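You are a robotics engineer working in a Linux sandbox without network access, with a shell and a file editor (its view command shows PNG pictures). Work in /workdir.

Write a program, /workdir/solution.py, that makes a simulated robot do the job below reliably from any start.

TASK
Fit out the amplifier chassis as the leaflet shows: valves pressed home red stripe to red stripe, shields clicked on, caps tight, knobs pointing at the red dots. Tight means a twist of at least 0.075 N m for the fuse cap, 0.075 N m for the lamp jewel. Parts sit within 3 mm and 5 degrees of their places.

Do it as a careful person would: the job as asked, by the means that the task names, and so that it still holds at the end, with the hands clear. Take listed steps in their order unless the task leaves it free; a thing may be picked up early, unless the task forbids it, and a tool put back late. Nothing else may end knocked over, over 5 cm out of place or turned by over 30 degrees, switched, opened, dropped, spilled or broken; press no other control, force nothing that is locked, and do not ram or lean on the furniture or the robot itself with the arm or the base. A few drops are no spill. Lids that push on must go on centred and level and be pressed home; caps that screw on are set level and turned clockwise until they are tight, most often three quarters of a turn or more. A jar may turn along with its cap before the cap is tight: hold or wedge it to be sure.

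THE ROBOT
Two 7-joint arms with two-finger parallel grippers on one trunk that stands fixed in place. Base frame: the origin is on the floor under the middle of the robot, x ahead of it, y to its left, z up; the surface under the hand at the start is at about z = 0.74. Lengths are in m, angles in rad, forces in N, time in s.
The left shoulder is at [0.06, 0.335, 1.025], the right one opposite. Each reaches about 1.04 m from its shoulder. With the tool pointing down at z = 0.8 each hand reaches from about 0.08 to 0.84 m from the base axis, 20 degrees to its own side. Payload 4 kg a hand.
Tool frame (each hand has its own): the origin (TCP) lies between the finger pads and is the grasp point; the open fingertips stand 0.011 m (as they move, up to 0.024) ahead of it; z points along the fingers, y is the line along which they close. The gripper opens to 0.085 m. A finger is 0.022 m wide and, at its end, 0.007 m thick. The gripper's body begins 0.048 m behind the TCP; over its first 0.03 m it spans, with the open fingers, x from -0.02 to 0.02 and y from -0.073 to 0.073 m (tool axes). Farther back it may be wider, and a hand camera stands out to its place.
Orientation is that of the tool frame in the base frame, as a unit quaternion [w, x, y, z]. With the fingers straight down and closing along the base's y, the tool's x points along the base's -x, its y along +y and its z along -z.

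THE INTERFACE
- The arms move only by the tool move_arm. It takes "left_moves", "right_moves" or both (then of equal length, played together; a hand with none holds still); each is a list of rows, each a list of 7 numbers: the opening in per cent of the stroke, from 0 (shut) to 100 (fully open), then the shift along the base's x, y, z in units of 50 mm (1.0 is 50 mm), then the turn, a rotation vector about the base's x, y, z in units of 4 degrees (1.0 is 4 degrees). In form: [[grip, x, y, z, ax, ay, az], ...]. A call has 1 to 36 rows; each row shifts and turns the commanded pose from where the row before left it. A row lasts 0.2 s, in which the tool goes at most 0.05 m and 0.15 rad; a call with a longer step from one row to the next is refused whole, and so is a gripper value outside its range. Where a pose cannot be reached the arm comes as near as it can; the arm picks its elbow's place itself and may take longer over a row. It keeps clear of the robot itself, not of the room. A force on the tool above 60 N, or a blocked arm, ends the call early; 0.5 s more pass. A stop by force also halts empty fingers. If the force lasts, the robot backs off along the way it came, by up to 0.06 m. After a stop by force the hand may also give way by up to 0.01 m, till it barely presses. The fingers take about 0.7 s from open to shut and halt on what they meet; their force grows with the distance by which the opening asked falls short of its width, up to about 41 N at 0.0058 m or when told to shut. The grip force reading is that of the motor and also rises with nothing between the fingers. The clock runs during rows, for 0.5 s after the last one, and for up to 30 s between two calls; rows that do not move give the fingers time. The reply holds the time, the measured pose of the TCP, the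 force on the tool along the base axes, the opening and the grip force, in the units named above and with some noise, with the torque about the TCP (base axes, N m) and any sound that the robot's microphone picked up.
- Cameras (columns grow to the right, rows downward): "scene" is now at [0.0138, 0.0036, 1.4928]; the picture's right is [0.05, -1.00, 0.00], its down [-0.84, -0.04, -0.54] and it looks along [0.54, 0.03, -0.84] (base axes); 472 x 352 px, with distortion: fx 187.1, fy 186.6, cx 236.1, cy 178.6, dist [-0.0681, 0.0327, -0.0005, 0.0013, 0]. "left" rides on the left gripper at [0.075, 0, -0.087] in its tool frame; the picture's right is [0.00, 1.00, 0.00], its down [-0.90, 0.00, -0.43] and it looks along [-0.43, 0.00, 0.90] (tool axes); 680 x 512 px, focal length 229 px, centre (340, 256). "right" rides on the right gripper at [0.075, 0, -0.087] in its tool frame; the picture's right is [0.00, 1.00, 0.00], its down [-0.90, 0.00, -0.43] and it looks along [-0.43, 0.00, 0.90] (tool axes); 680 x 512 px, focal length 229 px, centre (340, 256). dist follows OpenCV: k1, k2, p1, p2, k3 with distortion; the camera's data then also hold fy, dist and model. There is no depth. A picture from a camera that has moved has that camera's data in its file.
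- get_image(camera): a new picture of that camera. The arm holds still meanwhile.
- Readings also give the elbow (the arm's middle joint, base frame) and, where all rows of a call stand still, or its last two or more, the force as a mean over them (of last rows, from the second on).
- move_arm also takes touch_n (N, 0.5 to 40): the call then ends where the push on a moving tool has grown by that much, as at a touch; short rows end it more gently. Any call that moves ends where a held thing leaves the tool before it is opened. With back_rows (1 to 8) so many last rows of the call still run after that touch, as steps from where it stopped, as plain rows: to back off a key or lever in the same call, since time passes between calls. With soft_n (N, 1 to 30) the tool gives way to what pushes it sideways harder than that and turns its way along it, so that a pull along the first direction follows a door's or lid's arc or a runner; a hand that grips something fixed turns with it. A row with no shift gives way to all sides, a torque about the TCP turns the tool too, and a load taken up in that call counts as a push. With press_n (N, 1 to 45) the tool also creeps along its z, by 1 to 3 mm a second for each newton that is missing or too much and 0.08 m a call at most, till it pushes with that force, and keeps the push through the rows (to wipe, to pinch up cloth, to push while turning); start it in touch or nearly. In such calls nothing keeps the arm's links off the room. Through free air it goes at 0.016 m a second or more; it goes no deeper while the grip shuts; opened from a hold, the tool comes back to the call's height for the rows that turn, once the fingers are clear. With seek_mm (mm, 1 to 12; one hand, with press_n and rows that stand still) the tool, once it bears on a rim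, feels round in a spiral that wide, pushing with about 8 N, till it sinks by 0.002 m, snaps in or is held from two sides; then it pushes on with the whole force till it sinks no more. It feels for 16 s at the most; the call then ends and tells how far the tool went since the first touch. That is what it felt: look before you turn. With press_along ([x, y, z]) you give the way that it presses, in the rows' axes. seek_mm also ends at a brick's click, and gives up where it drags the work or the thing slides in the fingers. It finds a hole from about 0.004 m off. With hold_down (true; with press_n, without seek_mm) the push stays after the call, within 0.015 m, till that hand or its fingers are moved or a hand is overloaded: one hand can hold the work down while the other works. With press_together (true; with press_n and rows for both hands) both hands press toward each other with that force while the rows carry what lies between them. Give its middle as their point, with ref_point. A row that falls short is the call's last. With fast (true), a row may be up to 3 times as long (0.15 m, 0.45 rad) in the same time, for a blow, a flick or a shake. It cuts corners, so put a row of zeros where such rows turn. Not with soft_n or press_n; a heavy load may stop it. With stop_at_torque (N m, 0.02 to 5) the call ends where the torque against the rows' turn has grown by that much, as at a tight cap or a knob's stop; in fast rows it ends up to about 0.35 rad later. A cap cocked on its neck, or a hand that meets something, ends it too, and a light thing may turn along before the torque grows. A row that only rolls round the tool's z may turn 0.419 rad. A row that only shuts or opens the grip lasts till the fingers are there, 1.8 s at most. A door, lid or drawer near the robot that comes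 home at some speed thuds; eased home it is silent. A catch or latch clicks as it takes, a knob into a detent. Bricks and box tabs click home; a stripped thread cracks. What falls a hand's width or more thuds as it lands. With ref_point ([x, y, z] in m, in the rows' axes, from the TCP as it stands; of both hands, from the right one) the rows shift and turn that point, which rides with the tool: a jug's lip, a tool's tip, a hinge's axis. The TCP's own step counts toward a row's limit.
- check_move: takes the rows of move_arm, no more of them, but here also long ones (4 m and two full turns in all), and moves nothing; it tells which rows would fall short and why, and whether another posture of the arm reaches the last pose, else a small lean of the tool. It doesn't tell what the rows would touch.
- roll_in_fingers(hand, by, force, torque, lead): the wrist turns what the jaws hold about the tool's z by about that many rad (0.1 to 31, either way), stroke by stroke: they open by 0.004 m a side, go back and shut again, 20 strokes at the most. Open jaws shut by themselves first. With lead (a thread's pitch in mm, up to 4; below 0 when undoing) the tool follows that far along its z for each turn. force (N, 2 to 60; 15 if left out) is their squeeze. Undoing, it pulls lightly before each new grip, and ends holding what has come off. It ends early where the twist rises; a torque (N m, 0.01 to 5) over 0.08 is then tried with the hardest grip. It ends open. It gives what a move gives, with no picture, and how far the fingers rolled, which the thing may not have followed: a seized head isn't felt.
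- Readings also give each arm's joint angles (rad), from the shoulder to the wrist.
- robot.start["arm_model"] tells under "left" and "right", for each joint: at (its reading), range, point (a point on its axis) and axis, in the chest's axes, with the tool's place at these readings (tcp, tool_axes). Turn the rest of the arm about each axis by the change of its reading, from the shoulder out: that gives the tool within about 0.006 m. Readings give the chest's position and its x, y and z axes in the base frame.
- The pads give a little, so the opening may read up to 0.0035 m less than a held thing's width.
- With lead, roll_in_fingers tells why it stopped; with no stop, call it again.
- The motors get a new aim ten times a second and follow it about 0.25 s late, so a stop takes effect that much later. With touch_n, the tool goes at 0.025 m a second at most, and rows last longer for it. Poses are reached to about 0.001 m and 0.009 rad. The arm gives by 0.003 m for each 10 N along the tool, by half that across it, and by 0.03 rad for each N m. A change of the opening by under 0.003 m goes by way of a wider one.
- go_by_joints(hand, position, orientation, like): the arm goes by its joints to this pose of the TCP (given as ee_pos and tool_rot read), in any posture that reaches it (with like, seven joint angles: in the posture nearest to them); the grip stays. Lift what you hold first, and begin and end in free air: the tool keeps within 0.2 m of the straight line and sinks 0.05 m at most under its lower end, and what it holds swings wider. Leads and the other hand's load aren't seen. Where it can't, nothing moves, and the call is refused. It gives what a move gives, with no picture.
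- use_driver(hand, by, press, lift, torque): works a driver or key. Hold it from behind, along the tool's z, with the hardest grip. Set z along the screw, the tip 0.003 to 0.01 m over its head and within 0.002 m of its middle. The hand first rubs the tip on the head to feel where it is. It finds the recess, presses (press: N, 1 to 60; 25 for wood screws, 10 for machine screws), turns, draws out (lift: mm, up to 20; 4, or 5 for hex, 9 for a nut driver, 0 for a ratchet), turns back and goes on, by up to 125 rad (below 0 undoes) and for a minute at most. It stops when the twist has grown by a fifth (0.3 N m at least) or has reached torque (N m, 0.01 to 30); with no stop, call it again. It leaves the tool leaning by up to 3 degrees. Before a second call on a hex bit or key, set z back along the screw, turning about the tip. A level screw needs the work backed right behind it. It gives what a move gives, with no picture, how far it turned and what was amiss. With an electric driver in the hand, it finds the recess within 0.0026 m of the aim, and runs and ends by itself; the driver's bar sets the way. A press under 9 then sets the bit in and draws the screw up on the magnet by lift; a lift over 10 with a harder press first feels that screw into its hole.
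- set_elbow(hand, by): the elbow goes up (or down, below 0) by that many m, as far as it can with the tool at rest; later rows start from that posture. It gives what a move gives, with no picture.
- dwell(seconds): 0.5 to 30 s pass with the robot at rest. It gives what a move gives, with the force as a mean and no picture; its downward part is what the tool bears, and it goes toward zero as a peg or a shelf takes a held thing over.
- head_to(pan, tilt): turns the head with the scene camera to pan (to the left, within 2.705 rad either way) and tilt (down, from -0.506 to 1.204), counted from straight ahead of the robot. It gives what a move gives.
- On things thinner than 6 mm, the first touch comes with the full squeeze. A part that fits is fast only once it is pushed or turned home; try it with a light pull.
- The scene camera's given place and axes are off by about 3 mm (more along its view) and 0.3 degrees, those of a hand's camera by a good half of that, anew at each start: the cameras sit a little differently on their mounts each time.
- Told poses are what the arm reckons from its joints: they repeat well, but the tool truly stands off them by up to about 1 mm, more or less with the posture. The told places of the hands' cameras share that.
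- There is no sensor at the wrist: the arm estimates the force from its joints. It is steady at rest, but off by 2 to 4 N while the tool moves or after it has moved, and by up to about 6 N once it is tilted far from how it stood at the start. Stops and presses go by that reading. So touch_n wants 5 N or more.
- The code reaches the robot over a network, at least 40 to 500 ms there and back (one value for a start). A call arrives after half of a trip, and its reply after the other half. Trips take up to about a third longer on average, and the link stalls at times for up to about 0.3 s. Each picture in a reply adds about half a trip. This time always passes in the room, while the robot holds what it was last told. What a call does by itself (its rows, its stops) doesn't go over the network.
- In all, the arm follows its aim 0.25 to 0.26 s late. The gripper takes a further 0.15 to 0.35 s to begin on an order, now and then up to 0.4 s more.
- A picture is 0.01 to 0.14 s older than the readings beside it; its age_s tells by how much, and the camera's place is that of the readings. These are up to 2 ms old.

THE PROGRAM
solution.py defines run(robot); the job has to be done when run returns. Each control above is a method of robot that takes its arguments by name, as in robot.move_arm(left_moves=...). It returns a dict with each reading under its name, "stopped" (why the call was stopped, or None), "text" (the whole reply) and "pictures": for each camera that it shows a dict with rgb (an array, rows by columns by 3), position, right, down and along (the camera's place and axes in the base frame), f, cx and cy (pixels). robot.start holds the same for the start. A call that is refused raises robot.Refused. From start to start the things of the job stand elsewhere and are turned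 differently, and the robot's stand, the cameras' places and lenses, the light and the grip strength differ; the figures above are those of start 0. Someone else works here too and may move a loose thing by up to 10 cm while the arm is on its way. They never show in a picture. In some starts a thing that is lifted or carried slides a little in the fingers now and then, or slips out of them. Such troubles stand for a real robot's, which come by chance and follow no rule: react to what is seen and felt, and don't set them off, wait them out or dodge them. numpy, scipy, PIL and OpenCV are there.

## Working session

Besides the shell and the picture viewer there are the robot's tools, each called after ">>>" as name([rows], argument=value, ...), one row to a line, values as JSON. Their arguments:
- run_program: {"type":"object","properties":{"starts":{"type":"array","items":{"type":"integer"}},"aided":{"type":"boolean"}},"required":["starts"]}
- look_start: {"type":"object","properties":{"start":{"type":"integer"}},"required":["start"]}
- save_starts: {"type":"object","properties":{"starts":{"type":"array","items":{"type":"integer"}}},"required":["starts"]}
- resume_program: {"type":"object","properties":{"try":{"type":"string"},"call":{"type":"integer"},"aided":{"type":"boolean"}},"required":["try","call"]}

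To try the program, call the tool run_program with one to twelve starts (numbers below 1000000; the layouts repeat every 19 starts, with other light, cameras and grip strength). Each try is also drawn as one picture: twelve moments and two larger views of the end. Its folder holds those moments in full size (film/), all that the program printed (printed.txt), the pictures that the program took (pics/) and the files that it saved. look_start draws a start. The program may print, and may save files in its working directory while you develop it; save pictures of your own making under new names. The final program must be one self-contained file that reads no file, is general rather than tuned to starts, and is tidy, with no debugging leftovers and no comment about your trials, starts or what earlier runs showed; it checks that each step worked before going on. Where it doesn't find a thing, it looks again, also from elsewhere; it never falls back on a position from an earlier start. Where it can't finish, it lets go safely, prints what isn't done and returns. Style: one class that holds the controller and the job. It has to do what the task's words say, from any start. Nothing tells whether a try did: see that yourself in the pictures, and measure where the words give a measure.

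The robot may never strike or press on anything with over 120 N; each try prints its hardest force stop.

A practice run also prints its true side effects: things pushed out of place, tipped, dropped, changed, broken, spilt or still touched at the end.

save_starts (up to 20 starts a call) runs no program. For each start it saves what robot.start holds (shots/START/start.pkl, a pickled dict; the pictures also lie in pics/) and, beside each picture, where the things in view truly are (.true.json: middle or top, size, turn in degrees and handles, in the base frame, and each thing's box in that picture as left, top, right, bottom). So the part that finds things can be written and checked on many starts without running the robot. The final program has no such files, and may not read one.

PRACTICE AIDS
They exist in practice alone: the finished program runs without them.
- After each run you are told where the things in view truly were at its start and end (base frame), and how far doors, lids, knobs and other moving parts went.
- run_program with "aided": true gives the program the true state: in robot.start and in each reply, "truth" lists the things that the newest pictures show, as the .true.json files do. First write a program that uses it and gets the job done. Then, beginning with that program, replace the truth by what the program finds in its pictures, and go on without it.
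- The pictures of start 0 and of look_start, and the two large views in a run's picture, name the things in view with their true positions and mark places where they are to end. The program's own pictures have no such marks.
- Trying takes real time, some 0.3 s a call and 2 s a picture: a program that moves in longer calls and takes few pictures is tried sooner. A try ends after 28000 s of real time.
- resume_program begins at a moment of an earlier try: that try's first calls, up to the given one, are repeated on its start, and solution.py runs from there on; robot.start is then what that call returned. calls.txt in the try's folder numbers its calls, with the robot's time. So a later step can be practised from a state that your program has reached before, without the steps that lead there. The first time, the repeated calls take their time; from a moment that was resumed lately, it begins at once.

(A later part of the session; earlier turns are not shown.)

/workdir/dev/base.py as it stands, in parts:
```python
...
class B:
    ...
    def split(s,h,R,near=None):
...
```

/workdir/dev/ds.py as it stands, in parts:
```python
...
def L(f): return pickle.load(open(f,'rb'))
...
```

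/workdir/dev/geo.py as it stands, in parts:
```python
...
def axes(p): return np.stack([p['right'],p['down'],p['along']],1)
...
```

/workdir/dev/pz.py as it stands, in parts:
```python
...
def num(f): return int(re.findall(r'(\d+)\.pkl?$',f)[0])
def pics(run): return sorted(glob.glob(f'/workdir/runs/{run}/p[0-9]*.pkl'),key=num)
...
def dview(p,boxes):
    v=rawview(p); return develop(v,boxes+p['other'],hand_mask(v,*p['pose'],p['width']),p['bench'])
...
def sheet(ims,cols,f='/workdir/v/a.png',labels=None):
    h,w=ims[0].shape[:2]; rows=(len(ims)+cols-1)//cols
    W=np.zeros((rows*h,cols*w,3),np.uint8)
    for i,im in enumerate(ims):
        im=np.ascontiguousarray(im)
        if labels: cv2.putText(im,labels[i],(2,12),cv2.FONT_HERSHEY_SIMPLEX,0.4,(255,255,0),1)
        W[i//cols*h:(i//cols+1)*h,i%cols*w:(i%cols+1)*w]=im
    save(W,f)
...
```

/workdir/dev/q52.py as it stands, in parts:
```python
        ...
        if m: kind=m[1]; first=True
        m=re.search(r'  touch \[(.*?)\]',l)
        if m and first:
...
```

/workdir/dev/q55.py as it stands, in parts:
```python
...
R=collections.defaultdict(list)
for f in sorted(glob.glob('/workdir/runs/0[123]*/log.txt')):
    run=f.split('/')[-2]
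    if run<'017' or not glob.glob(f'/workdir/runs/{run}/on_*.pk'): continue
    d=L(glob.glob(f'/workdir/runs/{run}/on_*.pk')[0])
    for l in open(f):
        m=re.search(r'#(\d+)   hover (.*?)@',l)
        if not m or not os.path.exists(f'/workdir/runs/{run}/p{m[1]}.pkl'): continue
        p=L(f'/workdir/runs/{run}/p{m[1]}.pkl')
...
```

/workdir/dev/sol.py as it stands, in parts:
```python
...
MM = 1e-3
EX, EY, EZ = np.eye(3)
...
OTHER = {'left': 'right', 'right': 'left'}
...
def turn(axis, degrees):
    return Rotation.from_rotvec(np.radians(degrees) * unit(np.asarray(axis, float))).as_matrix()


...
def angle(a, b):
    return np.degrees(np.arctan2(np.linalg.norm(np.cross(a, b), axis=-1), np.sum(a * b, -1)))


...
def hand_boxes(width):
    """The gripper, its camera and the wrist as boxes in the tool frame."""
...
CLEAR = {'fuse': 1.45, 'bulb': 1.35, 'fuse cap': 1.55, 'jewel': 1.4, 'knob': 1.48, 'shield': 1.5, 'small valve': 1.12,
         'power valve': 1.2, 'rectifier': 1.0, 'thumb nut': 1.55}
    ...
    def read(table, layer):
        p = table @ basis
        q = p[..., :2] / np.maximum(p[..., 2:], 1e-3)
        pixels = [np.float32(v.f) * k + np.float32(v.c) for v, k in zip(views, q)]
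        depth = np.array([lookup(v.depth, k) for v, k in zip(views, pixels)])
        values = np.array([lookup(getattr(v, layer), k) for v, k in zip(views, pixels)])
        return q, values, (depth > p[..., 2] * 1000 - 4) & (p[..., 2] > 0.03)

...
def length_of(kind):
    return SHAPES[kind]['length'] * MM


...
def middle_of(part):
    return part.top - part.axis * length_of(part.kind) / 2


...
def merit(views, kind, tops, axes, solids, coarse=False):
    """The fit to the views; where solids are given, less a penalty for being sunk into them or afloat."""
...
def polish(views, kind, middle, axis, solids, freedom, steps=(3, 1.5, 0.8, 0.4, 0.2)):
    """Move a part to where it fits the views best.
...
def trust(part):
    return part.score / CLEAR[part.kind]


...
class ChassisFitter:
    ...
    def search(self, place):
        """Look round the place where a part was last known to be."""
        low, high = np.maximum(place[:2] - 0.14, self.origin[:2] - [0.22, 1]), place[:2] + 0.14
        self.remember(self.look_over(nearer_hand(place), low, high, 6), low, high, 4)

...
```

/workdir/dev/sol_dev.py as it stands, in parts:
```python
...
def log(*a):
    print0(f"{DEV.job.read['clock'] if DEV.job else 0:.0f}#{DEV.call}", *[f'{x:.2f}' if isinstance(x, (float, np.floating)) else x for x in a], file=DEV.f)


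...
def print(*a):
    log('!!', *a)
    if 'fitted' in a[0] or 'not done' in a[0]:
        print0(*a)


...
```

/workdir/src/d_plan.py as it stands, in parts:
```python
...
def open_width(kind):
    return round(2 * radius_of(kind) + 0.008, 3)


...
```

```bash
cd /workdir; awk -F'#' '{split($2,a," "); if (a[1]>=700 && a[1]<=1130) print}' runs/030_start233/log.txt | grep -v '  > move' | cut -c1-190 | head -120
```

```text
1136#700   shut 35.20 26.50 off [-0.3 -0.5  0.4] F [-0.3, -0.9, 1.7]
1139#701 on left pass 6.60 
1155#712   in air [-44.6  -0.  -90. ] rectifier@[-126    0   56] tilt 48 tr 0.76 mark 20.3 moved [-0.2 -1.   0.8]
1155#712 grasp right slant 0 insert 1.28 [  46.9   -7.3 -178.8]
1161#716   glimpse 0.79 rectifier@[-126    1   56] tilt 49 tr 0.81 mark 21.2
1167#719   shut 35.20 26.20 off [ 0.1 -0.1 -0.6] F [1.4, -3.4, 0.1]
1178#723 on right insert 0.32 [  0.1   0.1 -30. ]
1187#727   load rectifier@[  -1 -122   75] tilt 0 tr 0.81 mark -179.7 turned -2.04 sg 0.94
1187#727   hover rectifier@[  -1 -122   75] tilt 0 tr 0.81 mark -179.7 marks 2 [-0.5  0.2  0. ]
1191#730   touch [-0.4  0.4 15.4] False [0.6, -1.6, 2.1]
1208#731   seek [ 0.3  3.4 14.9] False [-1.7, -1.5, 8.2]
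1214#735   touch [-0.4 -0.5 15.3] False [-0.9, -0.6, 1.2]
1223#736   seek [-1.3 -3.4  2.9] False [1.4, -0.7, 1.3]
1229#740   touch [ 0.2 -0.1 12.9] False [0.7, -1.1, -0.5]
1232#741   seek [1.6 1.6 3.1] False [1.7, -2.0, 0.8]
1234#742 !! rectifier: the rectifier did not go in
1234#742 on right insert 2.82 [  0.1   0.1 -30. ]
1235#745   load rectifier@[   0 -121   75] tilt 0 tr 0.81 mark 179.9 turned -1.57 sg 1.41
1235#745   hover rectifier@[   0 -121   75] tilt 0 tr 0.81 mark 179.9 marks 3 [-0.8 -0.1  0. ]
1239#748   touch [ 1.1 -1.   3. ] False [1.2, -1.8, 2.0]
1241#749   press [1.7 0.4 2.6] False [-2.1, -5.0, 24.6]
1258#750   seek [-0.6  1.7  2.4] False [0.0, -0.5, 6.2]
1263#753   touch [-0.3 -0.2  2.7] False [0.2, 0.6, 0.8]
1265#754   press [1.1 0.9 2.2] False [-2.5, -6.0, 24.1]
1282#755   seek [-0.6  2.8  2.4] False [-0.7, -2.4, 7.5]
1287#758   touch [0.4 0.5 2.5] False [-0.7, -1.2, 1.2]
1289#759   press [1.6 1.6 2.4] False [-3.4, -3.5, 24.3]
1306#760   seek [1.7 4.9 2.2] False [-0.7, -1.2, 6.6]
1308#761 !! rectifier: the rectifier did not go in
1308#761 on right insert 5.32 [  0.1   0.1 -30. ]
1309#764   load rectifier@[   0 -122   75] tilt 0 tr 0.81 mark -179.8 turned 0.00 sg 31.62
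1309#764   hover rectifier@[   0 -122   75] tilt 0 tr 0.81 mark -179.8 marks 3 [-0.5  0.4  0. ]
1312#766   touch [ 0.1 -0.1  2.4] False [2.0, -1.5, 1.6]
1314#767   press [0.8 1.  2.4] False [-1.8, -2.9, 24.5]
1331#768   seek [-1.5  3.1  2.2] False [0.4, -2.0, 8.3]
1336#771   touch [0.3 0.2 2.2] False [0.9, -1.1, 1.8]
1338#772   press [1.3 1.5 2.2] False [-4.0, -2.9, 24.3]
1355#773   seek [-0.5  3.3  2.2] False [-1.3, -1.6, 9.3]
1360#776   touch [0.6 0.4 2.3] False [0.3, -0.3, 1.1]
1362#777   press [1.6 1.4 1.8] False [-3.5, -2.9, 25.4]
1379#778   seek [-0.6  3.2  1.2] False [-0.8, -2.4, 9.5]
1381#779 !! rectifier: the rectifier did not go in
1381#779 on right pass 6.60 
1420#792   in air [44.8  0.  90. ] rectifier@[-128    8   58] tilt 53 tr 0.73 mark None moved [ 1.9  3.6 -0.2]
1420#792 grasp left slant 65 pass 3.95 [-12.4  -0.2 -88.9]
1430#796   glimpse 0.56 rectifier@[-128    8   58] tilt 53 tr 0.71 mark None
1436#800   shut 35.20 25.50 off [-0.6 -0.2  0.1] F [-1.2, 0.2, 2.5]
1447#804 on left pass 3.60 
1463#816   in air [-45.1  -0.  -90. ] rectifier@[-133   -4   54] tilt 22 tr 0.66 mark -78.5 moved [ 0.  -4.7  0.4]
1463#816 grasp right slant 0 insert 0.60 [ 21.8   3.6 169.4]
1470#820   glimpse 0.55 rectifier@[-133   -4   54] tilt 23 tr 0.67 mark -73.1
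1476#824   shut 41.20 25.40 off [ 0.3 -0.4  0.4] F [0.2, 0.5, 0.3]
1476#824   missed off [ 0.3 -0.4  0.4] F [0.2, 0.5, 0.3] [0.08, 0.18, 0.04]
1479#826 !! rectifier: the fingers missed the rectifier
1484#828 on left pass 6.10 
1498#840   in air [-45.1  -0.  -90. ] rectifier@[-131   -7   54] tilt 22 tr 0.77 mark -50.8 moved [-0.  -8.2  0.1]
1498#840 grasp right slant 0 insert 0.71 [21.7  1.9 94.9]
1508#845   glimpse 0.50 rectifier@[-131   -7   54] tilt 22 tr 0.71 mark -54.1
1515#849   shut 35.60 25.70 off [0.6 0.3 0.8] F [0.2, -1.9, 0.7]
1526#853 on right insert 0.32 [  0.    0.1 -30. ]
1536#857   load rectifier@[  -1 -121   75] tilt 0 tr 0.71 mark 179.6 turned 0.00 sg 31.62
1536#857   hover rectifier@[  -1 -121   75] tilt 0 tr 0.71 mark 179.6 marks 3 [-0.5 -0.2  0. ]
1540#859   touch [-0.6  0.1  2.5] False [-0.7, -0.3, 1.0]
1542#860   press [1.1 0.3 1.9] False [-3.8, -1.7, 24.4]
1559#861   seek [-1.1  1.4  1.9] False [0.4, -3.3, 9.7]
1565#865   touch [-0.2 -0.1  2.1] False [0.4, -0.6, 2.1]
1566#866   press [0.3 0.1 1.8] False [-3.0, -2.6, 25.0]
1584#867   seek [-0.7  1.6  1.9] False [-0.9, -3.9, 9.6]
1589#870   touch [ 0.2 -0.7  2. ] False [0.1, -0.1, 1.1]
1591#871   press [1.9 0.5 1.6] False [-4.3, -3.8, 24.5]
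1608#872   seek [2.  3.5 1.7] False [0.4, -1.5, 8.9]
1610#873 !! rectifier: the rectifier did not go in
1610#873 on right insert 2.82 [  0.    0.1 -30. ]
1611#876   load rectifier@[   0 -122   75] tilt 0 tr 0.71 mark 179.9 turned 0.00 sg 31.62
1611#876   hover rectifier@[   0 -122   75] tilt 0 tr 0.71 mark 179.9 marks 3 [-0.6  0.1  0. ]
1614#878   touch [0.1 0.3 1.8] False [1.5, -1.0, 2.6]
1616#879   press [1.5 1.  1.8] False [-3.8, -1.9, 23.1]
1633#880   seek [0.1 2.6 1.6] False [0.4, -2.3, 7.4]
1639#884   touch [0.3 0.6 1.9] False [0.1, -0.1, 1.2]
1641#885   press [1.4 1.3 1.7] False [-2.2, -3.6, 24.8]
1658#886   seek [1.1 4.9 1.8] False [-1.4, -2.2, 8.4]
1664#890   touch [ 0.4 -0.3  1.8] False [1.7, -1.5, 1.4]
1666#891   press [1.4 0.6 1.5] False [-2.3, -2.4, 25.3]
1683#892   seek [-0.6  2.5  1.4] False [1.6, -1.8, 7.8]
1685#893 !! rectifier: the rectifier did not go in
1685#893 on right insert 5.32 [  0.    0.1 -30. ]
1686#896   load rectifier@[   0 -121   74] tilt 0 tr 0.71 mark -179.9 turned 0.00 sg 31.62
1686#896   hover rectifier@[   0 -121   74] tilt 0 tr 0.71 mark -179.9 marks 3 [-0.7  0.3  0. ]
1690#898   touch [0.5 0.5 1.7] False [1.0, 0.1, 2.9]
1691#899   press [1.4 1.2 1.4] False [-2.9, -3.6, 25.5]
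1708#900   seek [-0.5  2.6  1.5] False [-1.7, -2.5, 9.8]
1713#903   touch [-0.3  0.2  1.7] False [0.4, 0.1, 0.8]
1715#904   press [1.2 1.3 1.3] False [-4.5, -3.3, 24.7]
1732#905   seek [1.3 4.4 1.4] False [-1.4, -2.2, 7.4]
1737#908   touch [ 0.5 -0.1  1.6] False [-0.7, -1.2, 1.9]
1739#909   press [2.1 1.1 1.3] False [-4.2, -3.2, 24.6]
1756#910   seek [-0.   3.3  1.3] False [0.0, -3.0, 9.5]
1758#911 !! rectifier: the rectifier did not go in
1758#911 on right pass 6.60 
1794#924   in air [19.9  0.  90. ] rectifier@[-130    6   53] tilt 28 tr 0.72 mark None moved [ 2.7  1.9 -2.5]
1794#924 grasp left slant 65 pass 4.31 [-37.3   5.7 -91. ]
1804#928   glimpse 0.74 rectifier@[-130    6   55] tilt 28 tr 0.68 mark None
1810#932   shut 35.20 25.90 off [-0.4 -0.4 -0.5] F [-1.2, -1.2, 0.8]
1820#936 on left pass 3.60 
1834#948   in air [-44.9  -0.  -90. ] rectifier@[-128    3  104] tilt 28 tr 0.65 mark -50.5 moved [ 1.6 -2.8 -3. ]
1834#948 grasp right slant 0 insert 0.84 [28.2  0.4 90.8]
1846#953   glimpse 0.69 rectifier@[-128    3  104] tilt 28 tr 0.73 mark -57.6
1852#957   shut 35.20 25.30 off [-1.2  0.4  0.8] F [-0.5, -1.0, 1.8]
1863#961 on right insert 0.32 [  0.1   0.2 -30. ]
1874#965   load rectifier@[   1 -121   74] tilt 0 tr 0.73 mark 180.0 turned -0.21 sg 0.97
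1874#965   hover rectifier@[   1 -121   74] tilt 0 tr 0.73 mark 180.0 marks 2 [-0.5  0.6  0. ]
1878#968   touch [ 0.2 -0.6 11. ] False [0.5, 0.2, 1.6]
1882#969   seek [ 0.6  0.1 -2.6] True [0.0, -0.9, 1.8]
1894#979 check rectifier@[   0 -121   48] tilt 0 tr 0.92 mark -177.3 sg 0.51 off [-0.4  1.2  0. ] other 0.06 [0.2 0.7 0.5] 0.93 True
1909#988 check rectifier@[   0 -122   48] tilt 0 tr 0.89 mark -176.5 sg 0.46 off [0.  0.2 0. ] other 0.01 [0.1 0.8 1.2] 0.90 True
1909#988 grasp right slant 0 insert 0.29 [ 0.  0. 60.]
1922#993   glimpse 0.86 rectifier@[   0 -121   48] tilt 1 tr 1.00 mark -177.7
1928#997   shut 35.20 25.30 off [-0.2 -0.5  0.4] F [0.5, -0.7, 1.6]
1946#1008 check rectifier@[   0 -121   48] tilt 0 tr 1.00 mark -179.1 sg 0.54 off [-0.2  0.8  0. ] other 0.03 [-0.2  1.5 -1.4] 0.73 True
1970#1023 seen left knob@[ -56 -200  -48] tilt 0 tr 0.83 mark 123.6 sg 0.37 was 0.97
```

```bash
cd /workdir/dev; cat > q56.py <<'E'
from pz import *
import sys
run=sys.argv[1]
ims=[];lab=[]
for n in sys.argv[2].split(','):
    p=L(f'/workdir/runs/{run}/p{n}.pkl'); ims.append(cv2.resize(p['rgb'][60:400,190:490],None,fx=1.25,fy=1.25,interpolation=cv2.INTER_CUBIC)); lab.append(str(n))
sheet([np.uint8(255*(i/255.)**0.8) for i in ims],4,labels=lab)
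E
python q56.py 030_start233 727,745,764,857,876,896,965,993
```

```text
(no output)
```

View /workdir/v/a.png

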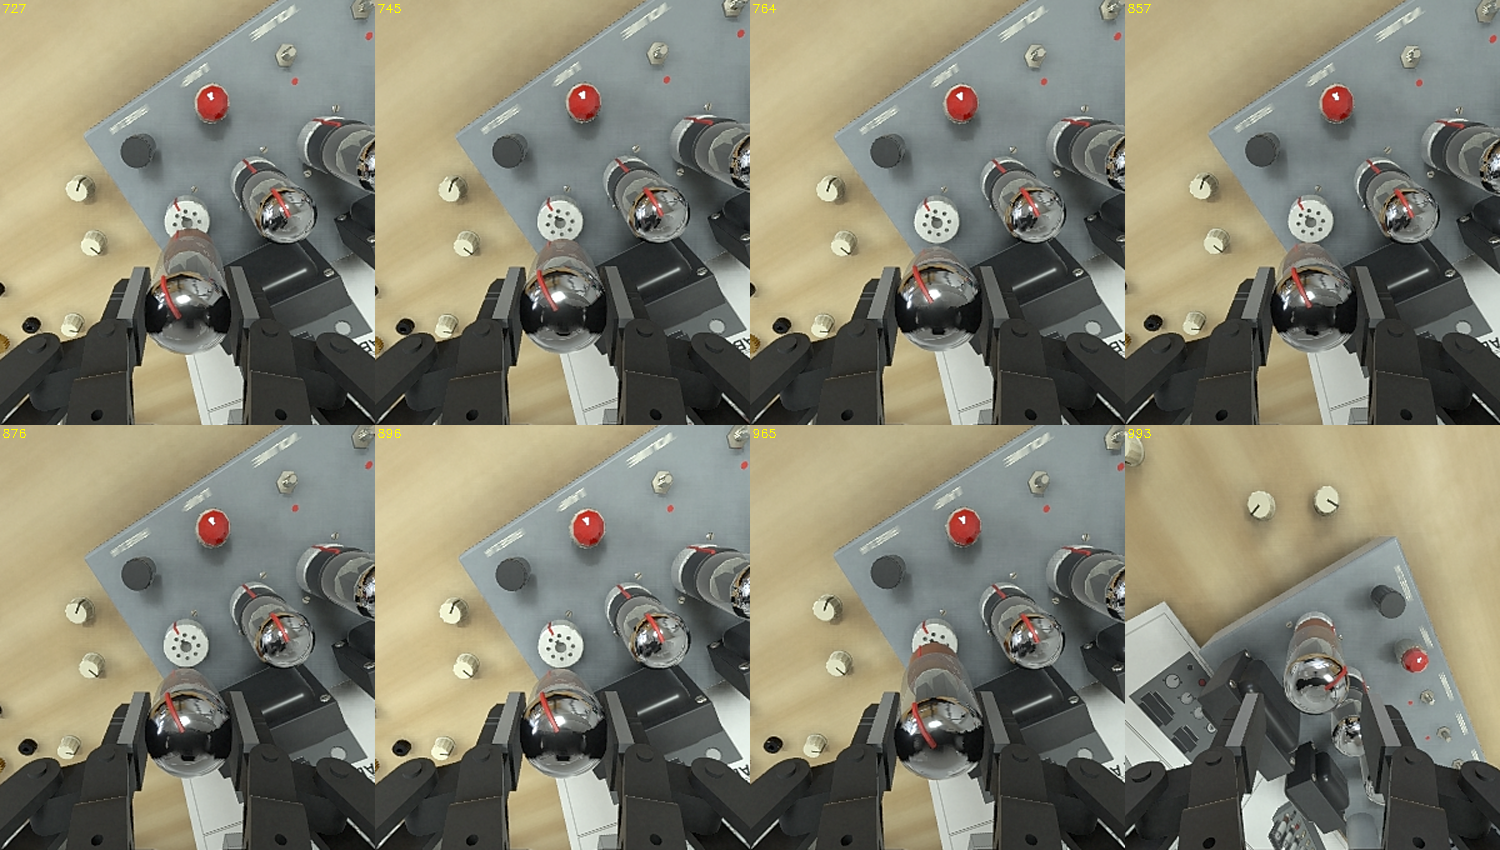

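```bash
cd /workdir/dev; cat > q57.py <<'E'
from pz import *
import collections
R=collections.defaultdict(list)
for f in sorted(glob.glob('/workdir/runs/0[123]*/log.txt')):
    run=f.split('/')[-2]
    if run<'017' or not glob.glob(f'/workdir/runs/{run}/on_*.pk'): continue
    d=L(glob.glob(f'/workdir/runs/{run}/on_*.pk')[0])
    lines=open(f).read().split('\n')
    for i,l in enumerate(lines):
        m=re.search(r'#(\d+)   hover (.*?)@',l)
        if not m or not os.path.exists(f'/workdir/runs/{run}/p{m[1]}.pkl'): continue
        p=L(f'/workdir/runs/{run}/p{m[1]}.pkl')
        if not p['held'] or length_of(p['held'].kind)<0.05: continue
        v=dview(p,d['boxes']); h=p['held']; pos,ax=p['pose']
        c=h.top-h.axis*(h.top@h.axis)
        A=np.arange(-30,31,1.); S=np.arange(-4,21,2.)
        Rm=Rotation.from_rotvec(np.outer(np.radians(A),EY)).as_matrix()
        axs=Rm@h.axis; tops=c+Rm@(h.top-c)
        T=(tops[:,None]-S[:,None]*MM*axs[:,None]).reshape(-1,3); X=np.repeat(axs,len(S),0)
        sc=(merit([v],h.kind,pos+T@ax.T,X@ax.T,None)/CLEAR[h.kind]).reshape(len(A),len(S))
        t=next((re.search(r'touch \[(.*?)\]',x)[1].split()[2] for x in lines[i:i+5] if ' touch [' in x),'?')
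        R[h.kind].append((sc,h.slant,run,m[1],t))
pickle.dump(dict(R),open('piv.pk','wb'))
E
cat > q58.py <<'E'
from pz import *
R=L('piv.pk'); A=np.arange(-30,31,1.); S=np.arange(-4,21,2.)
for k,v in R.items():
    out=[]
    for sc,slant,run,n,t in v:
        s=sc-0.004*abs(S)-0.002*abs(A)[:,None]
        i,j=np.unravel_index(s.argmax(),s.shape); out.append((A[i],S[j],round(float(sc[i,j]),2),round(float(sc[i,j]-sc[28:33,1:4].max()),2),slant,run,n,t))
    a=np.array([x[:4] for x in out]); print(k,len(v),np.percentile(a[:,0],[0,2,10,25,50,75,90,98,100]),np.percentile(a[:,3],[50,90,98]))
    for x in out:
        if x[3]>0.06: print('    ',*x)
E
export OMP_NUM_THREADS=1 OPENBLAS_NUM_THREADS=1; time python q57.py; python q58.py
```

```text
small valve 182 [-27.   -22.38 -10.     0.     1.5   15.    19.9   21.    22.  ] [0.05 0.13 0.18]
     -18.0 6.0 0.55 0.13 0 017_start14 310 5.
     15.0 2.0 0.58 0.07 0 017_start14 385 4.5
     10.0 10.0 0.62 0.08 0 018_start1 476 4.
     18.0 -2.0 0.64 0.16 0 018_start11 526 4.6
     -23.0 12.0 0.52 0.12 0 018_start16 305 3.8
     20.0 -4.0 0.65 0.1 0 018_start16 379 4.8
     19.0 -4.0 0.52 0.08 0 018_start2 409 4.2
     13.0 2.0 0.63 0.07 0 018_start24 466 4.9
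     18.0 -2.0 0.54 0.08 0 019_start34 303 4.4
     -24.0 12.0 0.68 0.16 0 019_start34 380 4.6
     20.0 -4.0 0.58 0.12 0 019_start35 350 4.
     14.0 2.0 0.59 0.09 0 019_start38 339 5.1
     19.0 -4.0 0.53 0.08 0 019_start40 338 4.1
     -27.0 16.0 0.63 0.18 0 019_start40 376 6.9
     18.0 -2.0 0.63 0.11 0 019_start44 314 4.1
     12.0 6.0 0.51 0.09 0 019_start45 396 3.8
     12.0 4.0 0.62 0.07 0 019_start45 433 4.4
     17.0 0.0 0.52 0.18 0 019_start47 301 5.1
     19.0 -4.0 0.58 0.07 0 020_start32 478 4.
     -17.0 6.0 0.52 0.09 0 020_start39 307 4.6
     8.0 10.0 0.63 0.09 0 020_start39 498 6.1
     20.0 -4.0 0.55 0.09 0 020_start43 377 5.
     15.0 0.0 0.67 0.15 0 020_start43 416 4.6
     21.0 -4.0 0.53 0.14 0 020_start46 331 3.6
     19.0 -2.0 0.52 0.11 0 020_start48 303 4.6
     20.0 -4.0 0.63 0.13 0 020_start49 418 4.3
     14.0 2.0 0.49 0.07 0 020_start54 306 3.7
     -19.0 8.0 0.52 0.08 0 020_start54 342 4.3
     20.0 -4.0 0.53 0.07 0 021_start64 558 3.9
     19.0 -4.0 0.64 0.08 0 021_start64 594 3.7
     -17.0 0.0 0.8 0.27 20 022_start31 343 4.1
     5.0 -4.0 0.43 0.11 20 022_start36 498 2.2
     21.0 -4.0 0.62 0.08 0 022_start37 358 4.
     -10.0 6.0 0.65 0.08 0 022_start42 384 4.3
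     7.0 12.0 0.55 0.07 0 022_start51 405 3.9
     -22.0 10.0 0.56 0.08 0 022_start83 457 4.3
     19.0 -4.0 0.55 0.08 0 028_start110 303 5.3
     18.0 -2.0 0.5 0.11 0 028_start111 305 3.9
     20.0 -4.0 0.55 0.08 0 028_start111 350 3.8
     -7.0 16.0 0.71 0.15 0 028_start112 310 3.7
     -7.0 18.0 0.68 0.13 0 028_start114 300 4.2
     22.0 -4.0 0.59 0.1 0 028_start114 338 4.9
     11.0 8.0 0.51 0.15 0 028_start200 306 6.6
     13.0 2.0 0.64 0.1 0 028_start242 393 4.1
     -19.0 6.0 0.55 0.07 0 029_start115 425 4.2
     20.0 -4.0 0.53 0.08 0 029_start115 464 4.
     8.0 8.0 0.63 0.07 0 029_start115 569 5.
     10.0 8.0 0.52 0.1 0 029_start116 355 4.2
     19.0 -4.0 0.58 0.11 0 029_start116 430 5.
     20.0 -4.0 0.57 0.13 0 029_start117 359 4.2
     19.0 -4.0 0.67 0.15 0 029_start117 424 4.4
     -10.0 14.0 0.61 0.16 0 029_start117 463 4.9
     9.0 10.0 0.53 0.1 0 029_start119 305 3.9
     9.0 8.0 0.71 0.15 0 029_start119 378 4.1
     4.0 -4.0 0.57 0.18 20 029_start131 380 3.4
     -9.0 2.0 0.68 0.09 0 029_start151 375 4.5
     16.0 0.0 0.54 0.08 0 030_start207 449 4.2
     20.0 -4.0 0.53 0.07 0 030_start217 328 4.8
     1.0 -4.0 0.61 0.1 0 030_start217 429 0.8
     -19.0 10.0 0.66 0.16 0 030_start220 352 3.6
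     19.0 -2.0 0.6 0.1 0 030_start220 418 3.7
     -15.0 14.0 0.65 0.21 20 030_start221 412 4.1
     15.0 2.0 0.59 0.07 0 030_start227 334 4.
     -25.0 10.0 0.64 0.21 0 030_start228 923 4.8
     19.0 -4.0 0.63 0.09 0 030_start233 422 4.5
     -20.0 6.0 0.52 0.19 0 030_start254 423 3.7
     21.0 -4.0 0.55 0.1 0 030_start254 488 4.3
     10.0 8.0 0.64 0.16 0 030_start254 525 3.9
shield 176 [-3. -2. -1.  0.  0.  2.  3.  4.  5.] [0.   0.01 0.07]
     3.0 -4.0 0.67 0.19 0 020_start41 561 -3.9
     3.0 2.0 0.54 0.09 20 030_start227 476 -0.6
     0.0 -4.0 0.82 0.31 0 030_start233 537 -3.8
     0.0 -4.0 0.76 0.15 0 030_start254 562 -3.8
power valve 116 [-11.   -7.4  -3.   -2.   -1.    0.    0.    0.7   6. ] [0.   0.07 0.15]
     0.0 6.0 0.68 0.17 0 017_start14 571 21.8
     -6.0 14.0 0.67 0.08 0 018_start1 627 5.3
     -1.0 -4.0 0.68 0.07 0 019_start34 601 7.2
     6.0 0.0 0.59 0.09 20 019_start40 604 11.5
     -6.0 20.0 0.74 0.12 0 019_start44 630 5.2
     -1.0 4.0 0.61 0.08 0 020_start32 770 10.1
     -3.0 12.0 0.56 0.13 0 020_start41 640 23.1
     -5.0 18.0 0.71 0.16 0 020_start46 648 13.8
     -3.0 8.0 0.64 0.07 0 022_start83 685 5.6
     0.0 6.0 0.76 0.17 0 028_start109 677 9.4
     -9.0 14.0 0.63 0.08 0 028_start110 575 8.
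     -11.0 18.0 0.69 0.12 0 028_start114 569 5.9
     -1.0 -4.0 0.65 0.11 0 030_start220 605 5.3
rectifier 63 [-28.   -27.52 -13.2   -1.    -1.     0.     0.8    7.     8.  ] [0.  0.1 0.3]
     -2.0 -4.0 0.79 0.14 20 022_start36 796 13.6
     -14.0 0.0 0.61 0.1 20 028_start109 789 8.2
     -17.0 -2.0 0.63 0.1 20 028_start113 718 2.8
     -10.0 8.0 0.52 0.2 0 030_start233 745 3.
     -24.0 10.0 0.56 0.27 0 030_start233 764 2.4
     -26.0 8.0 0.55 0.27 0 030_start233 857 2.5
     -28.0 10.0 0.59 0.31 0 030_start233 876 1.8
     -28.0 10.0 0.58 0.31 0 030_start233 896 1.7
real	0m43.235s
user	0m40.328s
sys	0m2.596s
```

```bash
cd /workdir/dev; grep -c 'did not go in' ../runs/0[123]*/log.txt | grep -v ':0' | cut -c9- | tr '\n' ' '; sed -n '/^def plan_views/,/^# Ways\|^GRIP/p' ../src/d_plan.py; cat > q59.py <<'E'
from pz import *
out=[]
for f in sorted(glob.glob('/workdir/runs/0[123]*/log.txt')):
    run=f.split('/')[-2]
    if run<'018' or not glob.glob(f'/workdir/runs/{run}/on_*.pk'): continue
    ons=sorted(glob.glob(f'/workdir/runs/{run}/on_*.pk'),key=num)
    for l in open(f):
        m=re.search(r'#(\d+)   in air \[.*?\] (.*?)@.* tilt (\d+) tr (\S+)',l)
        if not m: continue
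        n=int(m[1]); o=[x for x in ons if num(x)<n][-1]; d=L(o)
        ps=[L(x) for x in pics(run) if num(o)<num(x)<=n]
        if not ps: continue
        giver=OTHER[ps[0]['hand']]; h=d['held'][giver]
        b=ps[-1]['other']; ref=hand_boxes(open_width(h.kind))
        ax=b[0].axes@ref[0].axes.T; pos=b[0].centre-ax@ref[0].centre
        views=[dview(p,d['boxes']) for p in ps]
        c=h.top-h.axis*(h.top@h.axis)
        A=np.arange(-36,37,3.); S=np.arange(-4,21,2.)
        Rm=Rotation.from_rotvec(np.outer(np.radians(A),EY)).as_matrix()
        axs=Rm@h.axis; tops=c+Rm@(h.top-c)
        T=(tops[:,None]-S[:,None]*MM*axs[:,None]).reshape(-1,3); X=np.repeat(axs,len(S),0)
        sc=merit(views,h.kind,pos+T@ax.T,X@ax.T,None,True)/CLEAR[h.kind]
        k=sc.argmax(); top=pos+ax@T[k]; axis=ax@X[k]
        p=polish(views,h.kind,top-axis*length_of(h.kind)/2,axis,None,'free')
        a=ax.T@p.axis; piv=np.degrees(np.arctan2(np.cross(h.axis,a)[1],h.axis@a))
        print(run[:3],run[9:],n,h.kind,h.slant,'was tilt',m[3],'tr',m[4],'| grid',A[k//len(S)],S[k%len(S)],f'{sc[k]:.2f} -> tilt {angle(p.axis,EZ):.0f} tr {trust(p):.2f} piv {piv:.1f} out {np.degrees(np.arcsin(a[1])):.1f}')
E
python q59.py
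```

```text
030_start233/log.txt:6 def plan_views(hand, targets, anchors, leans, heights, floor, start, things, count, valve=None):
    """Stances, clear of things, from which the hand's camera sees the targets from near and from different sides.

    If a valve is given, one of them faces its stripe.
    """
    camera, looking = np.array([0.075, 0, -0.087]), turn(EY, -25.5)
    offsets = list(product((-0.1, 0.35, 0.7), (-0.7, -0.35, 0, 0.35, 0.7))) if len(anchors) == 1 else [(0.1, 0)]
    first = start[5] + ((bearing(valve.mark) - start[5]) % 45 if valve else 0)
    turns = np.array([(0, 0, 0, *lean, first + yaw) for lean in leans for yaw in range(-180, 180, 45)])
    shifts = np.array([h * np.array([u, v, -1]) - camera for h in heights for u, v in offsets])
    stances = np.array([(*(anchor + axes @ shift), *s[3:])
                        for anchor in anchors for s, axes in zip(turns, poses_of(turns)[1]) for shift in shifts])
    stances = stances[(leeway(hand, *poses_of(stances)) > 0.025) & (stances[:, 2] > floor)]
    if not len(stances):
        return []
    pos, axes = poses_of(stances)
    rays = np.float32(targets - (pos + axes @ camera)[:, None])
    x, y, z = np.moveaxis(rays @ axes @ looking, -1, 0)
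    down, side, distance = -x / np.maximum(z, 1e-3), abs(y) / np.maximum(z, 1e-3), np.linalg.norm(rays, axis=-1)
    seen = (down > -0.95) & (side < 1.2) & ((down < 0.05) | (side < 0.25) & (down < 0.4)) & (distance < 0.4)
    rays /= distance[..., None]
    for thing in things:
        gaps = gap_to(thing, targets)
        near = np.flatnonzero((gaps > 0) & (gaps < 0.1))
        for back in (0.008, 0.016, 0.026, 0.038, 0.052, 0.07, 0.092, 0.12) if len(near) else ():
            seen[:, near] &= gap_to(thing, targets[near] - back * rays[:, near]) > 0
    gain = np.zeros((*seen.shape, 4, 4), np.float32)
    gain[..., :3, :3] = np.eye(3) - rays[..., None] * rays[..., None, :]
    if valve:
        gain[..., 3, 3] = ramp(-rays @ valve.mark, 0.1, 0.55) / (1 + (rays @ np.cross(valve.axis, valve.mark) / 0.12) ** 2)
    gain *= (seen * (0.15 / distance) ** 2)[..., None, None]
    known = np.tile(np.float32(0.05 * np.eye(4)), (len(targets), 1, 1))
    spheres = np.vstack([hand_balls(FULL_WIDTH), hand_balls(0.02)])
    chosen, at, barred = [], start, np.zeros(len(stances), bool)
    for _ in range(count):
        haste = 0.1 if len(anchors) == 1 else 0.005
        worth = np.log(np.linalg.det(known + gain)).mean(1) - haste * travel_times(hand, at, stances)
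        ranking = np.argsort(-worth)
        for batch in np.array_split(ranking[~barred[ranking]], len(ranking) // 25 + 1):
            if len(batch):
                barred[batch] = clearance(hand, spheres, pos[batch], axes[batch], things) < 0.012
                if not barred[batch].all():
                    break
        if barred.all():
            break
        k = ranking[~barred[ranking]][0]
        chosen.append(stances[k])
        known, at = known + gain[k], stances[k]
        barred |= np.linalg.norm((stances - at) * [1, 1, 1, 0.002, 0.002, 0.002], axis=1) < 0.03
    return chosen


# ---------------------------------------------------------------- grips

# In mm under the top: where the fingertips go in a grip from the top (best, least), and the stretch that can be gripped.
GRIP = {'fuse': (9, 7, 0, 32), 'bulb': (11, 9, 3, 27), 'fuse cap': (13, 10, 0, 18), 'jewel': (18, 16, 4, 22),
018 1 460 small valve 90 was tilt 44 tr 0.77 | grid -3.0 0.0 0.71 -> tilt 45 tr 0.79 piv 0.3 out 0.2
018 16 610 rectifier 90 was tilt 46 tr 0.88 | grid 0.0 0.0 0.89 -> tilt 46 tr 0.88 piv 0.4 out 1.1
018 2 160 bulb 90 was tilt 20 tr 0.92 | grid -3.0 2.0 0.76 -> tilt 19 tr 0.91 piv -1.4 out -2.2
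018 24 666 power valve 90 was tilt 48 tr 0.85 | grid -3.0 2.0 0.70 -> tilt 48 tr 0.84 piv -2.6 out -0.8
018 24 734 rectifier 90 was tilt 45 tr 1.06 | grid 0.0 -2.0 1.05 -> tilt 45 tr 1.09 piv -0.4 out 0.2
019 33 797 rectifier 65 was tilt 22 tr 0.91 | grid 0.0 0.0 0.77 -> tilt 22 tr 0.91 piv 2.1 out 0.5
019 40 160 bulb 90 was tilt 18 tr 0.94 | grid -6.0 0.0 0.82 -> tilt 18 tr 0.94 piv -2.3 out -1.1
019 40 649 rectifier 90 was tilt 46 tr 1.08 | grid 0.0 -2.0 0.78 -> tilt 46 tr 1.07 piv 1.3 out 0.7
019 45 187 bulb 90 was tilt 40 tr 0.89 | grid 3.0 0.0 0.76 -> tilt 40 tr 0.89 piv 5.2 out -1.9
019 45 672 rectifier 90 was tilt 46 tr 1.02 | grid 0.0 0.0 0.90 -> tilt 46 tr 1.01 piv -0.7 out 0.4
020 32 308 bulb 90 was tilt 43 tr 0.92 | grid -3.0 0.0 0.84 -> tilt 43 tr 0.92 piv -2.1 out 1.3
020 32 560 small valve 115 was tilt 48 tr 0.83 | grid 3.0 0.0 0.78 -> tilt 48 tr 0.83 piv 3.2 out 0.6
020 39 482 small valve 90 was tilt 47 tr 0.76 | grid 0.0 0.0 0.62 -> tilt 46 tr 0.76 piv -0.7 out 0.8
020 41 189 bulb 90 was tilt 40 tr 0.76 | grid 3.0 0.0 0.71 -> tilt 40 tr 0.74 piv 4.6 out -0.7
020 41 688 rectifier 90 was tilt 47 tr 0.89 | grid 0.0 2.0 0.87 -> tilt 46 tr 0.89 piv 0.9 out -0.0
020 43 687 power valve 90 was tilt 47 tr 0.76 | grid 0.0 0.0 0.71 -> tilt 46 tr 0.76 piv -1.1 out -0.4
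020 43 780 rectifier 90 was tilt 44 tr 0.97 | grid 0.0 -2.0 0.90 -> tilt 43 tr 0.97 piv 1.5 out -0.1
020 46 414 small valve 90 was tilt 45 tr 0.85 | grid -3.0 4.0 0.70 -> tilt 41 tr 0.76 piv -3.4 out 1.2
020 48 508 small valve 90 was tilt 43 tr 0.74 | grid -3.0 0.0 0.71 -> tilt 50 tr 0.78 piv -4.7 out -3.3
020 54 614 rectifier 90 was tilt 46 tr 0.97 | grid -3.0 2.0 0.69 -> tilt 43 tr 0.71 piv -2.5 out 1.9
021 64 346 bulb 90 was tilt 44 tr 0.76 | grid 3.0 -2.0 0.65 -> tilt 43 tr 0.77 piv 3.6 out -5.8
021 64 840 rectifier 90 was tilt 46 tr 0.97 | grid -3.0 2.0 0.88 -> tilt 47 tr 0.92 piv -2.3 out -0.1
022 51 235 bulb 90 was tilt 42 tr 0.83 | grid 0.0 -2.0 0.69 -> tilt 43 tr 0.81 piv -1.7 out -0.0
022 51 491 small valve 90 was tilt 45 tr 0.83 | grid 0.0 2.0 0.74 -> tilt 45 tr 0.84 piv -0.0 out 0.0
022 58 464 small valve 90 was tilt 45 tr 0.83 | grid 3.0 2.0 0.69 -> tilt 44 tr 0.82 piv 1.2 out 0.3
022 62 576 power valve 90 was tilt 47 tr 0.81 | grid -3.0 0.0 0.61 -> tilt 48 tr 0.80 piv -2.8 out -0.1
022 62 664 rectifier 115 was tilt 71 tr 1.05 | grid -3.0 0.0 0.91 -> tilt 71 tr 1.05 piv -0.7 out -0.2
022 67 478 small valve 90 was tilt 42 tr 0.83 | grid 0.0 0.0 0.71 -> tilt 43 tr 0.83 piv 2.6 out 0.1
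022 83 252 bulb 90 was tilt 43 tr 0.81 | grid 3.0 -2.0 0.61 -> tilt 39 tr 0.84 piv 8.1 out -5.9
022 83 735 rectifier 90 was tilt 46 tr 0.99 | grid 0.0 -2.0 0.81 -> tilt 46 tr 0.99 piv -1.1 out -0.5
028 108 217 bulb 90 was tilt 43 tr 0.84 | grid -3.0 0.0 0.78 -> tilt 42 tr 0.85 piv -2.6 out 2.1
028 108 473 small valve 115 was tilt 70 tr 0.78 | grid 0.0 2.0 0.70 -> tilt 70 tr 0.76 piv 0.4 out -1.5
028 111 628 rectifier 90 was tilt 46 tr 0.90 | grid 0.0 -2.0 0.77 -> tilt 46 tr 0.90 piv 1.0 out -1.1
028 113 677 rectifier 20 was tilt 35 tr 0.83 | grid -6.0 0.0 0.74 -> tilt 37 tr 0.82 piv -8.0 out -2.0
028 113 702 rectifier 65 was tilt 44 tr 0.77 | grid 3.0 2.0 0.66 -> tilt 47 tr 0.78 piv 2.3 out 2.5
028 200 494 small valve 90 was tilt 47 tr 0.83 | grid -3.0 0.0 0.70 -> tilt 39 tr 0.76 piv -6.6 out 1.3
028 242 635 rectifier 65 was tilt 25 tr 0.86 | grid 6.0 0.0 0.79 -> tilt 27 tr 0.85 piv 6.6 out 3.4
029 115 553 small valve 90 was tilt 46 tr 0.88 | grid 0.0 0.0 0.78 -> tilt 45 tr 0.88 piv 0.1 out -0.4
029 116 159 bulb 90 was tilt 42 tr 0.83 | grid 0.0 -2.0 0.61 -> tilt 42 tr 0.81 piv 4.4 out 6.4
029 116 666 rectifier 90 was tilt 46 tr 1.06 | grid 0.0 -2.0 0.77 -> tilt 46 tr 1.06 piv 1.2 out 1.2
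029 117 187 bulb 90 was tilt 43 tr 0.86 | grid -3.0 0.0 0.72 -> tilt 43 tr 0.86 piv -2.1 out 1.4
029 117 700 rectifier 90 was tilt 46 tr 1.05 | grid 0.0 -2.0 0.89 -> tilt 46 tr 1.05 piv 0.8 out 0.6
029 119 578 power valve 90 was tilt 47 tr 0.91 | grid -6.0 2.0 0.65 -> tilt 53 tr 0.80 piv -7.7 out 2.5
029 119 644 rectifier 90 was tilt 46 tr 0.84 | grid 0.0 -2.0 0.66 -> tilt 44 tr 0.78 piv -0.6 out 1.1
030 217 414 small valve 90 was tilt 44 tr 0.80 | grid -3.0 2.0 0.70 -> tilt 44 tr 0.80 piv -0.8 out -0.7
030 227 609 power valve 20 was tilt 20 tr 0.38 | grid 6.0 8.0 0.35 -> tilt 17 tr 0.35 piv 7.2 out -0.1
030 233 621 power valve 90 was tilt 45 tr 0.73 | grid -3.0 0.0 0.77 -> tilt 48 tr 0.90 piv -3.0 out 0.0
030 233 712 rectifier 90 was tilt 48 tr 0.76 | grid 0.0 2.0 0.64 -> tilt 45 tr 0.68 piv 0.5 out 1.6
030 233 792 rectifier 0 was tilt 53 tr 0.73 | grid -18.0 -2.0 0.78 -> tilt 65 tr 0.92 piv -19.2 out -1.1
030 233 816 rectifier 65 was tilt 22 tr 0.66 | grid 9.0 -2.0 0.64 -> tilt 37 tr 1.03 piv 17.3 out -1.0
030 233 840 rectifier 65 was tilt 22 tr 0.77 | grid 9.0 -4.0 0.69 -> tilt 37 tr 1.04 piv 17.1 out -1.4
030 233 924 rectifier 0 was tilt 28 tr 0.72 | grid -15.0 0.0 0.93 -> tilt 36 tr 1.07 piv -16.5 out 0.9
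030 233 948 rectifier 65 was tilt 28 tr 0.65 | grid 3.0 0.0 0.52 -> tilt 30 tr 0.78 piv 9.9 out -1.5
030 254 253 bulb 90 was tilt 39 tr 0.71 | grid 0.0 -2.0 0.62 -> tilt 39 tr 0.71 piv 6.3 out 1.1
030 254 792 rectifier 90 was tilt 46 tr 0.93 | grid 0.0 0.0 0.82 -> tilt 46 tr 0.93 piv -0.7 out -0.1
```

```bash
cd /workdir/dev; cat > q60.py <<'E'
from pz import *
def sets():
  for f in sorted(glob.glob('/workdir/runs/0[123]*/log.txt')):
    run=f.split('/')[-2]
    if run<'018' or not glob.glob(f'/workdir/runs/{run}/on_*.pk'): continue
    ons=sorted(glob.glob(f'/workdir/runs/{run}/on_*.pk'),key=num)
    for l in open(f):
        m=re.search(r'#(\d+)   in air \[.*?\] (.*?)@.* tilt (\d+) tr (\S+)',l)
        if not m: continue
        n=int(m[1]); o=[x for x in ons if num(x)<n][-1]; d=L(o)
        ps=[L(x) for x in pics(run) if num(o)<num(x)<=n]
        if not ps: continue
        giver=OTHER[ps[0]['hand']]; h=d['held'][giver]
        b=ps[-1]['other']; ref=hand_boxes(open_width(h.kind))
        ax=b[0].axes@ref[0].axes.T; pos=b[0].centre-ax@ref[0].centre
        yield run,n,float(m[4]),h,pos,ax,[dview(p,d['boxes']) for p in ps]
if __name__=='__main__':
  for run,n,tr,h,pos,ax,views in sets():
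    t0=time.process_time()
    c=h.top-h.axis*(h.top@h.axis); fits=[]
    for pivot,slid in product(range(-24,25,4),(-0.002,0.004,0.012)):
        a=turn(EY,pivot)@h.axis; mid=c+a*(middle_of(h)@h.axis-slid)
        fits.append(polish(views,h.kind,pos+ax@mid,ax@a,None,'free',(1.5,0.8,0.4)))
    def piv(p):
        a=ax.T@p.axis; return np.degrees(np.arctan2(np.cross(h.axis,a)[1],h.axis@a))
    def off(p):
        m=ax.T@(middle_of(p)-pos); a=ax.T@p.axis; q=m+a*((c-m)@a); return np.round([(q-c)[1]*1000,(q-c)@np.cross(EY,a)*1000,((middle_of(h)@h.axis)-(m-c)@a)*1000],1)
    p=max(fits,key=trust)
    if trust(p)>tr+0.02 or abs(piv(p))>5: print(run[:3],run[9:],n,h.kind,h.slant,'was',tr,f'-> {trust(p):.2f} piv {piv(p):.1f} out {np.degrees(np.arcsin((ax.T@p.axis)[1])):.1f}',off(p),sum(trust(q)>trust(p)-0.02 for q in fits),f'{time.process_time()-t0:.1f}s')
E
python q60.py
```

```text
018 1 460 small valve 90 was 0.77 -> 0.80 piv 1.3 out 1.4 [ 0.2 -0.7  1.6] 5 0.3s
018 24 734 rectifier 90 was 1.06 -> 1.09 piv -0.6 out 0.2 [ 0.8  0.2 -1.4] 2 0.3s
020 41 189 bulb 90 was 0.76 -> 0.76 piv 6.0 out 2.8 [-0.7 -0.7 -1.1] 8 0.3s
020 48 508 small valve 90 was 0.74 -> 0.80 piv -1.0 out -1.2 [-0.  -0.5 -0.1] 2 0.3s
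022 67 478 small valve 90 was 0.83 -> 0.85 piv -4.2 out 1.5 [-0.3  1.6 -0.5] 3 0.2s
022 83 252 bulb 90 was 0.81 -> 0.84 piv 5.2 out -2.5 [ 1.9 -1.7 -1.8] 8 0.3s
028 113 677 rectifier 20 was 0.83 -> 0.91 piv -13.6 out -0.4 [-0.7 -6.1 -0.2] 4 0.3s
028 200 494 small valve 90 was 0.83 -> 0.86 piv 0.6 out 0.0 [ 0.  -1.1  0.2] 1 0.2s
029 117 187 bulb 90 was 0.86 -> 0.89 piv -5.5 out -4.2 [ 1.   0.8 -0.9] 7 0.3s
030 227 609 power valve 20 was 0.38 -> 0.40 piv 7.8 out -1.4 [-1.1 -0.4  5.1] 1 0.2s
030 233 621 power valve 90 was 0.73 -> 0.90 piv -2.9 out -0.3 [ 0.6  0.4 -0.1] 3 0.3s
030 233 712 rectifier 90 was 0.76 -> 0.75 piv -8.0 out 0.2 [1.5 1.5 5.1] 1 0.3s
030 233 792 rectifier 0 was 0.73 -> 0.92 piv -20.2 out -0.7 [-1.4 -1.5 -1.2] 4 0.3s
030 233 816 rectifier 65 was 0.66 -> 1.03 piv 17.4 out -1.0 [ 0.1 -5.9 -2.8] 3 0.3s
030 233 840 rectifier 65 was 0.77 -> 1.03 piv 17.6 out -1.5 [ 0.3 -6.  -2.6] 1 0.2s
030 233 924 rectifier 0 was 0.72 -> 1.07 piv -16.4 out 0.9 [-0.1 -1.5 -0.7] 5 0.3s
030 233 948 rectifier 65 was 0.65 -> 0.89 piv 9.5 out -2.8 [ 0.8 -3.6 -2. ] 1 0.2s
030 254 253 bulb 90 was 0.71 -> 0.71 piv 6.4 out 0.9 [-0.3 -1.7 -2. ] 8 0.3s
```

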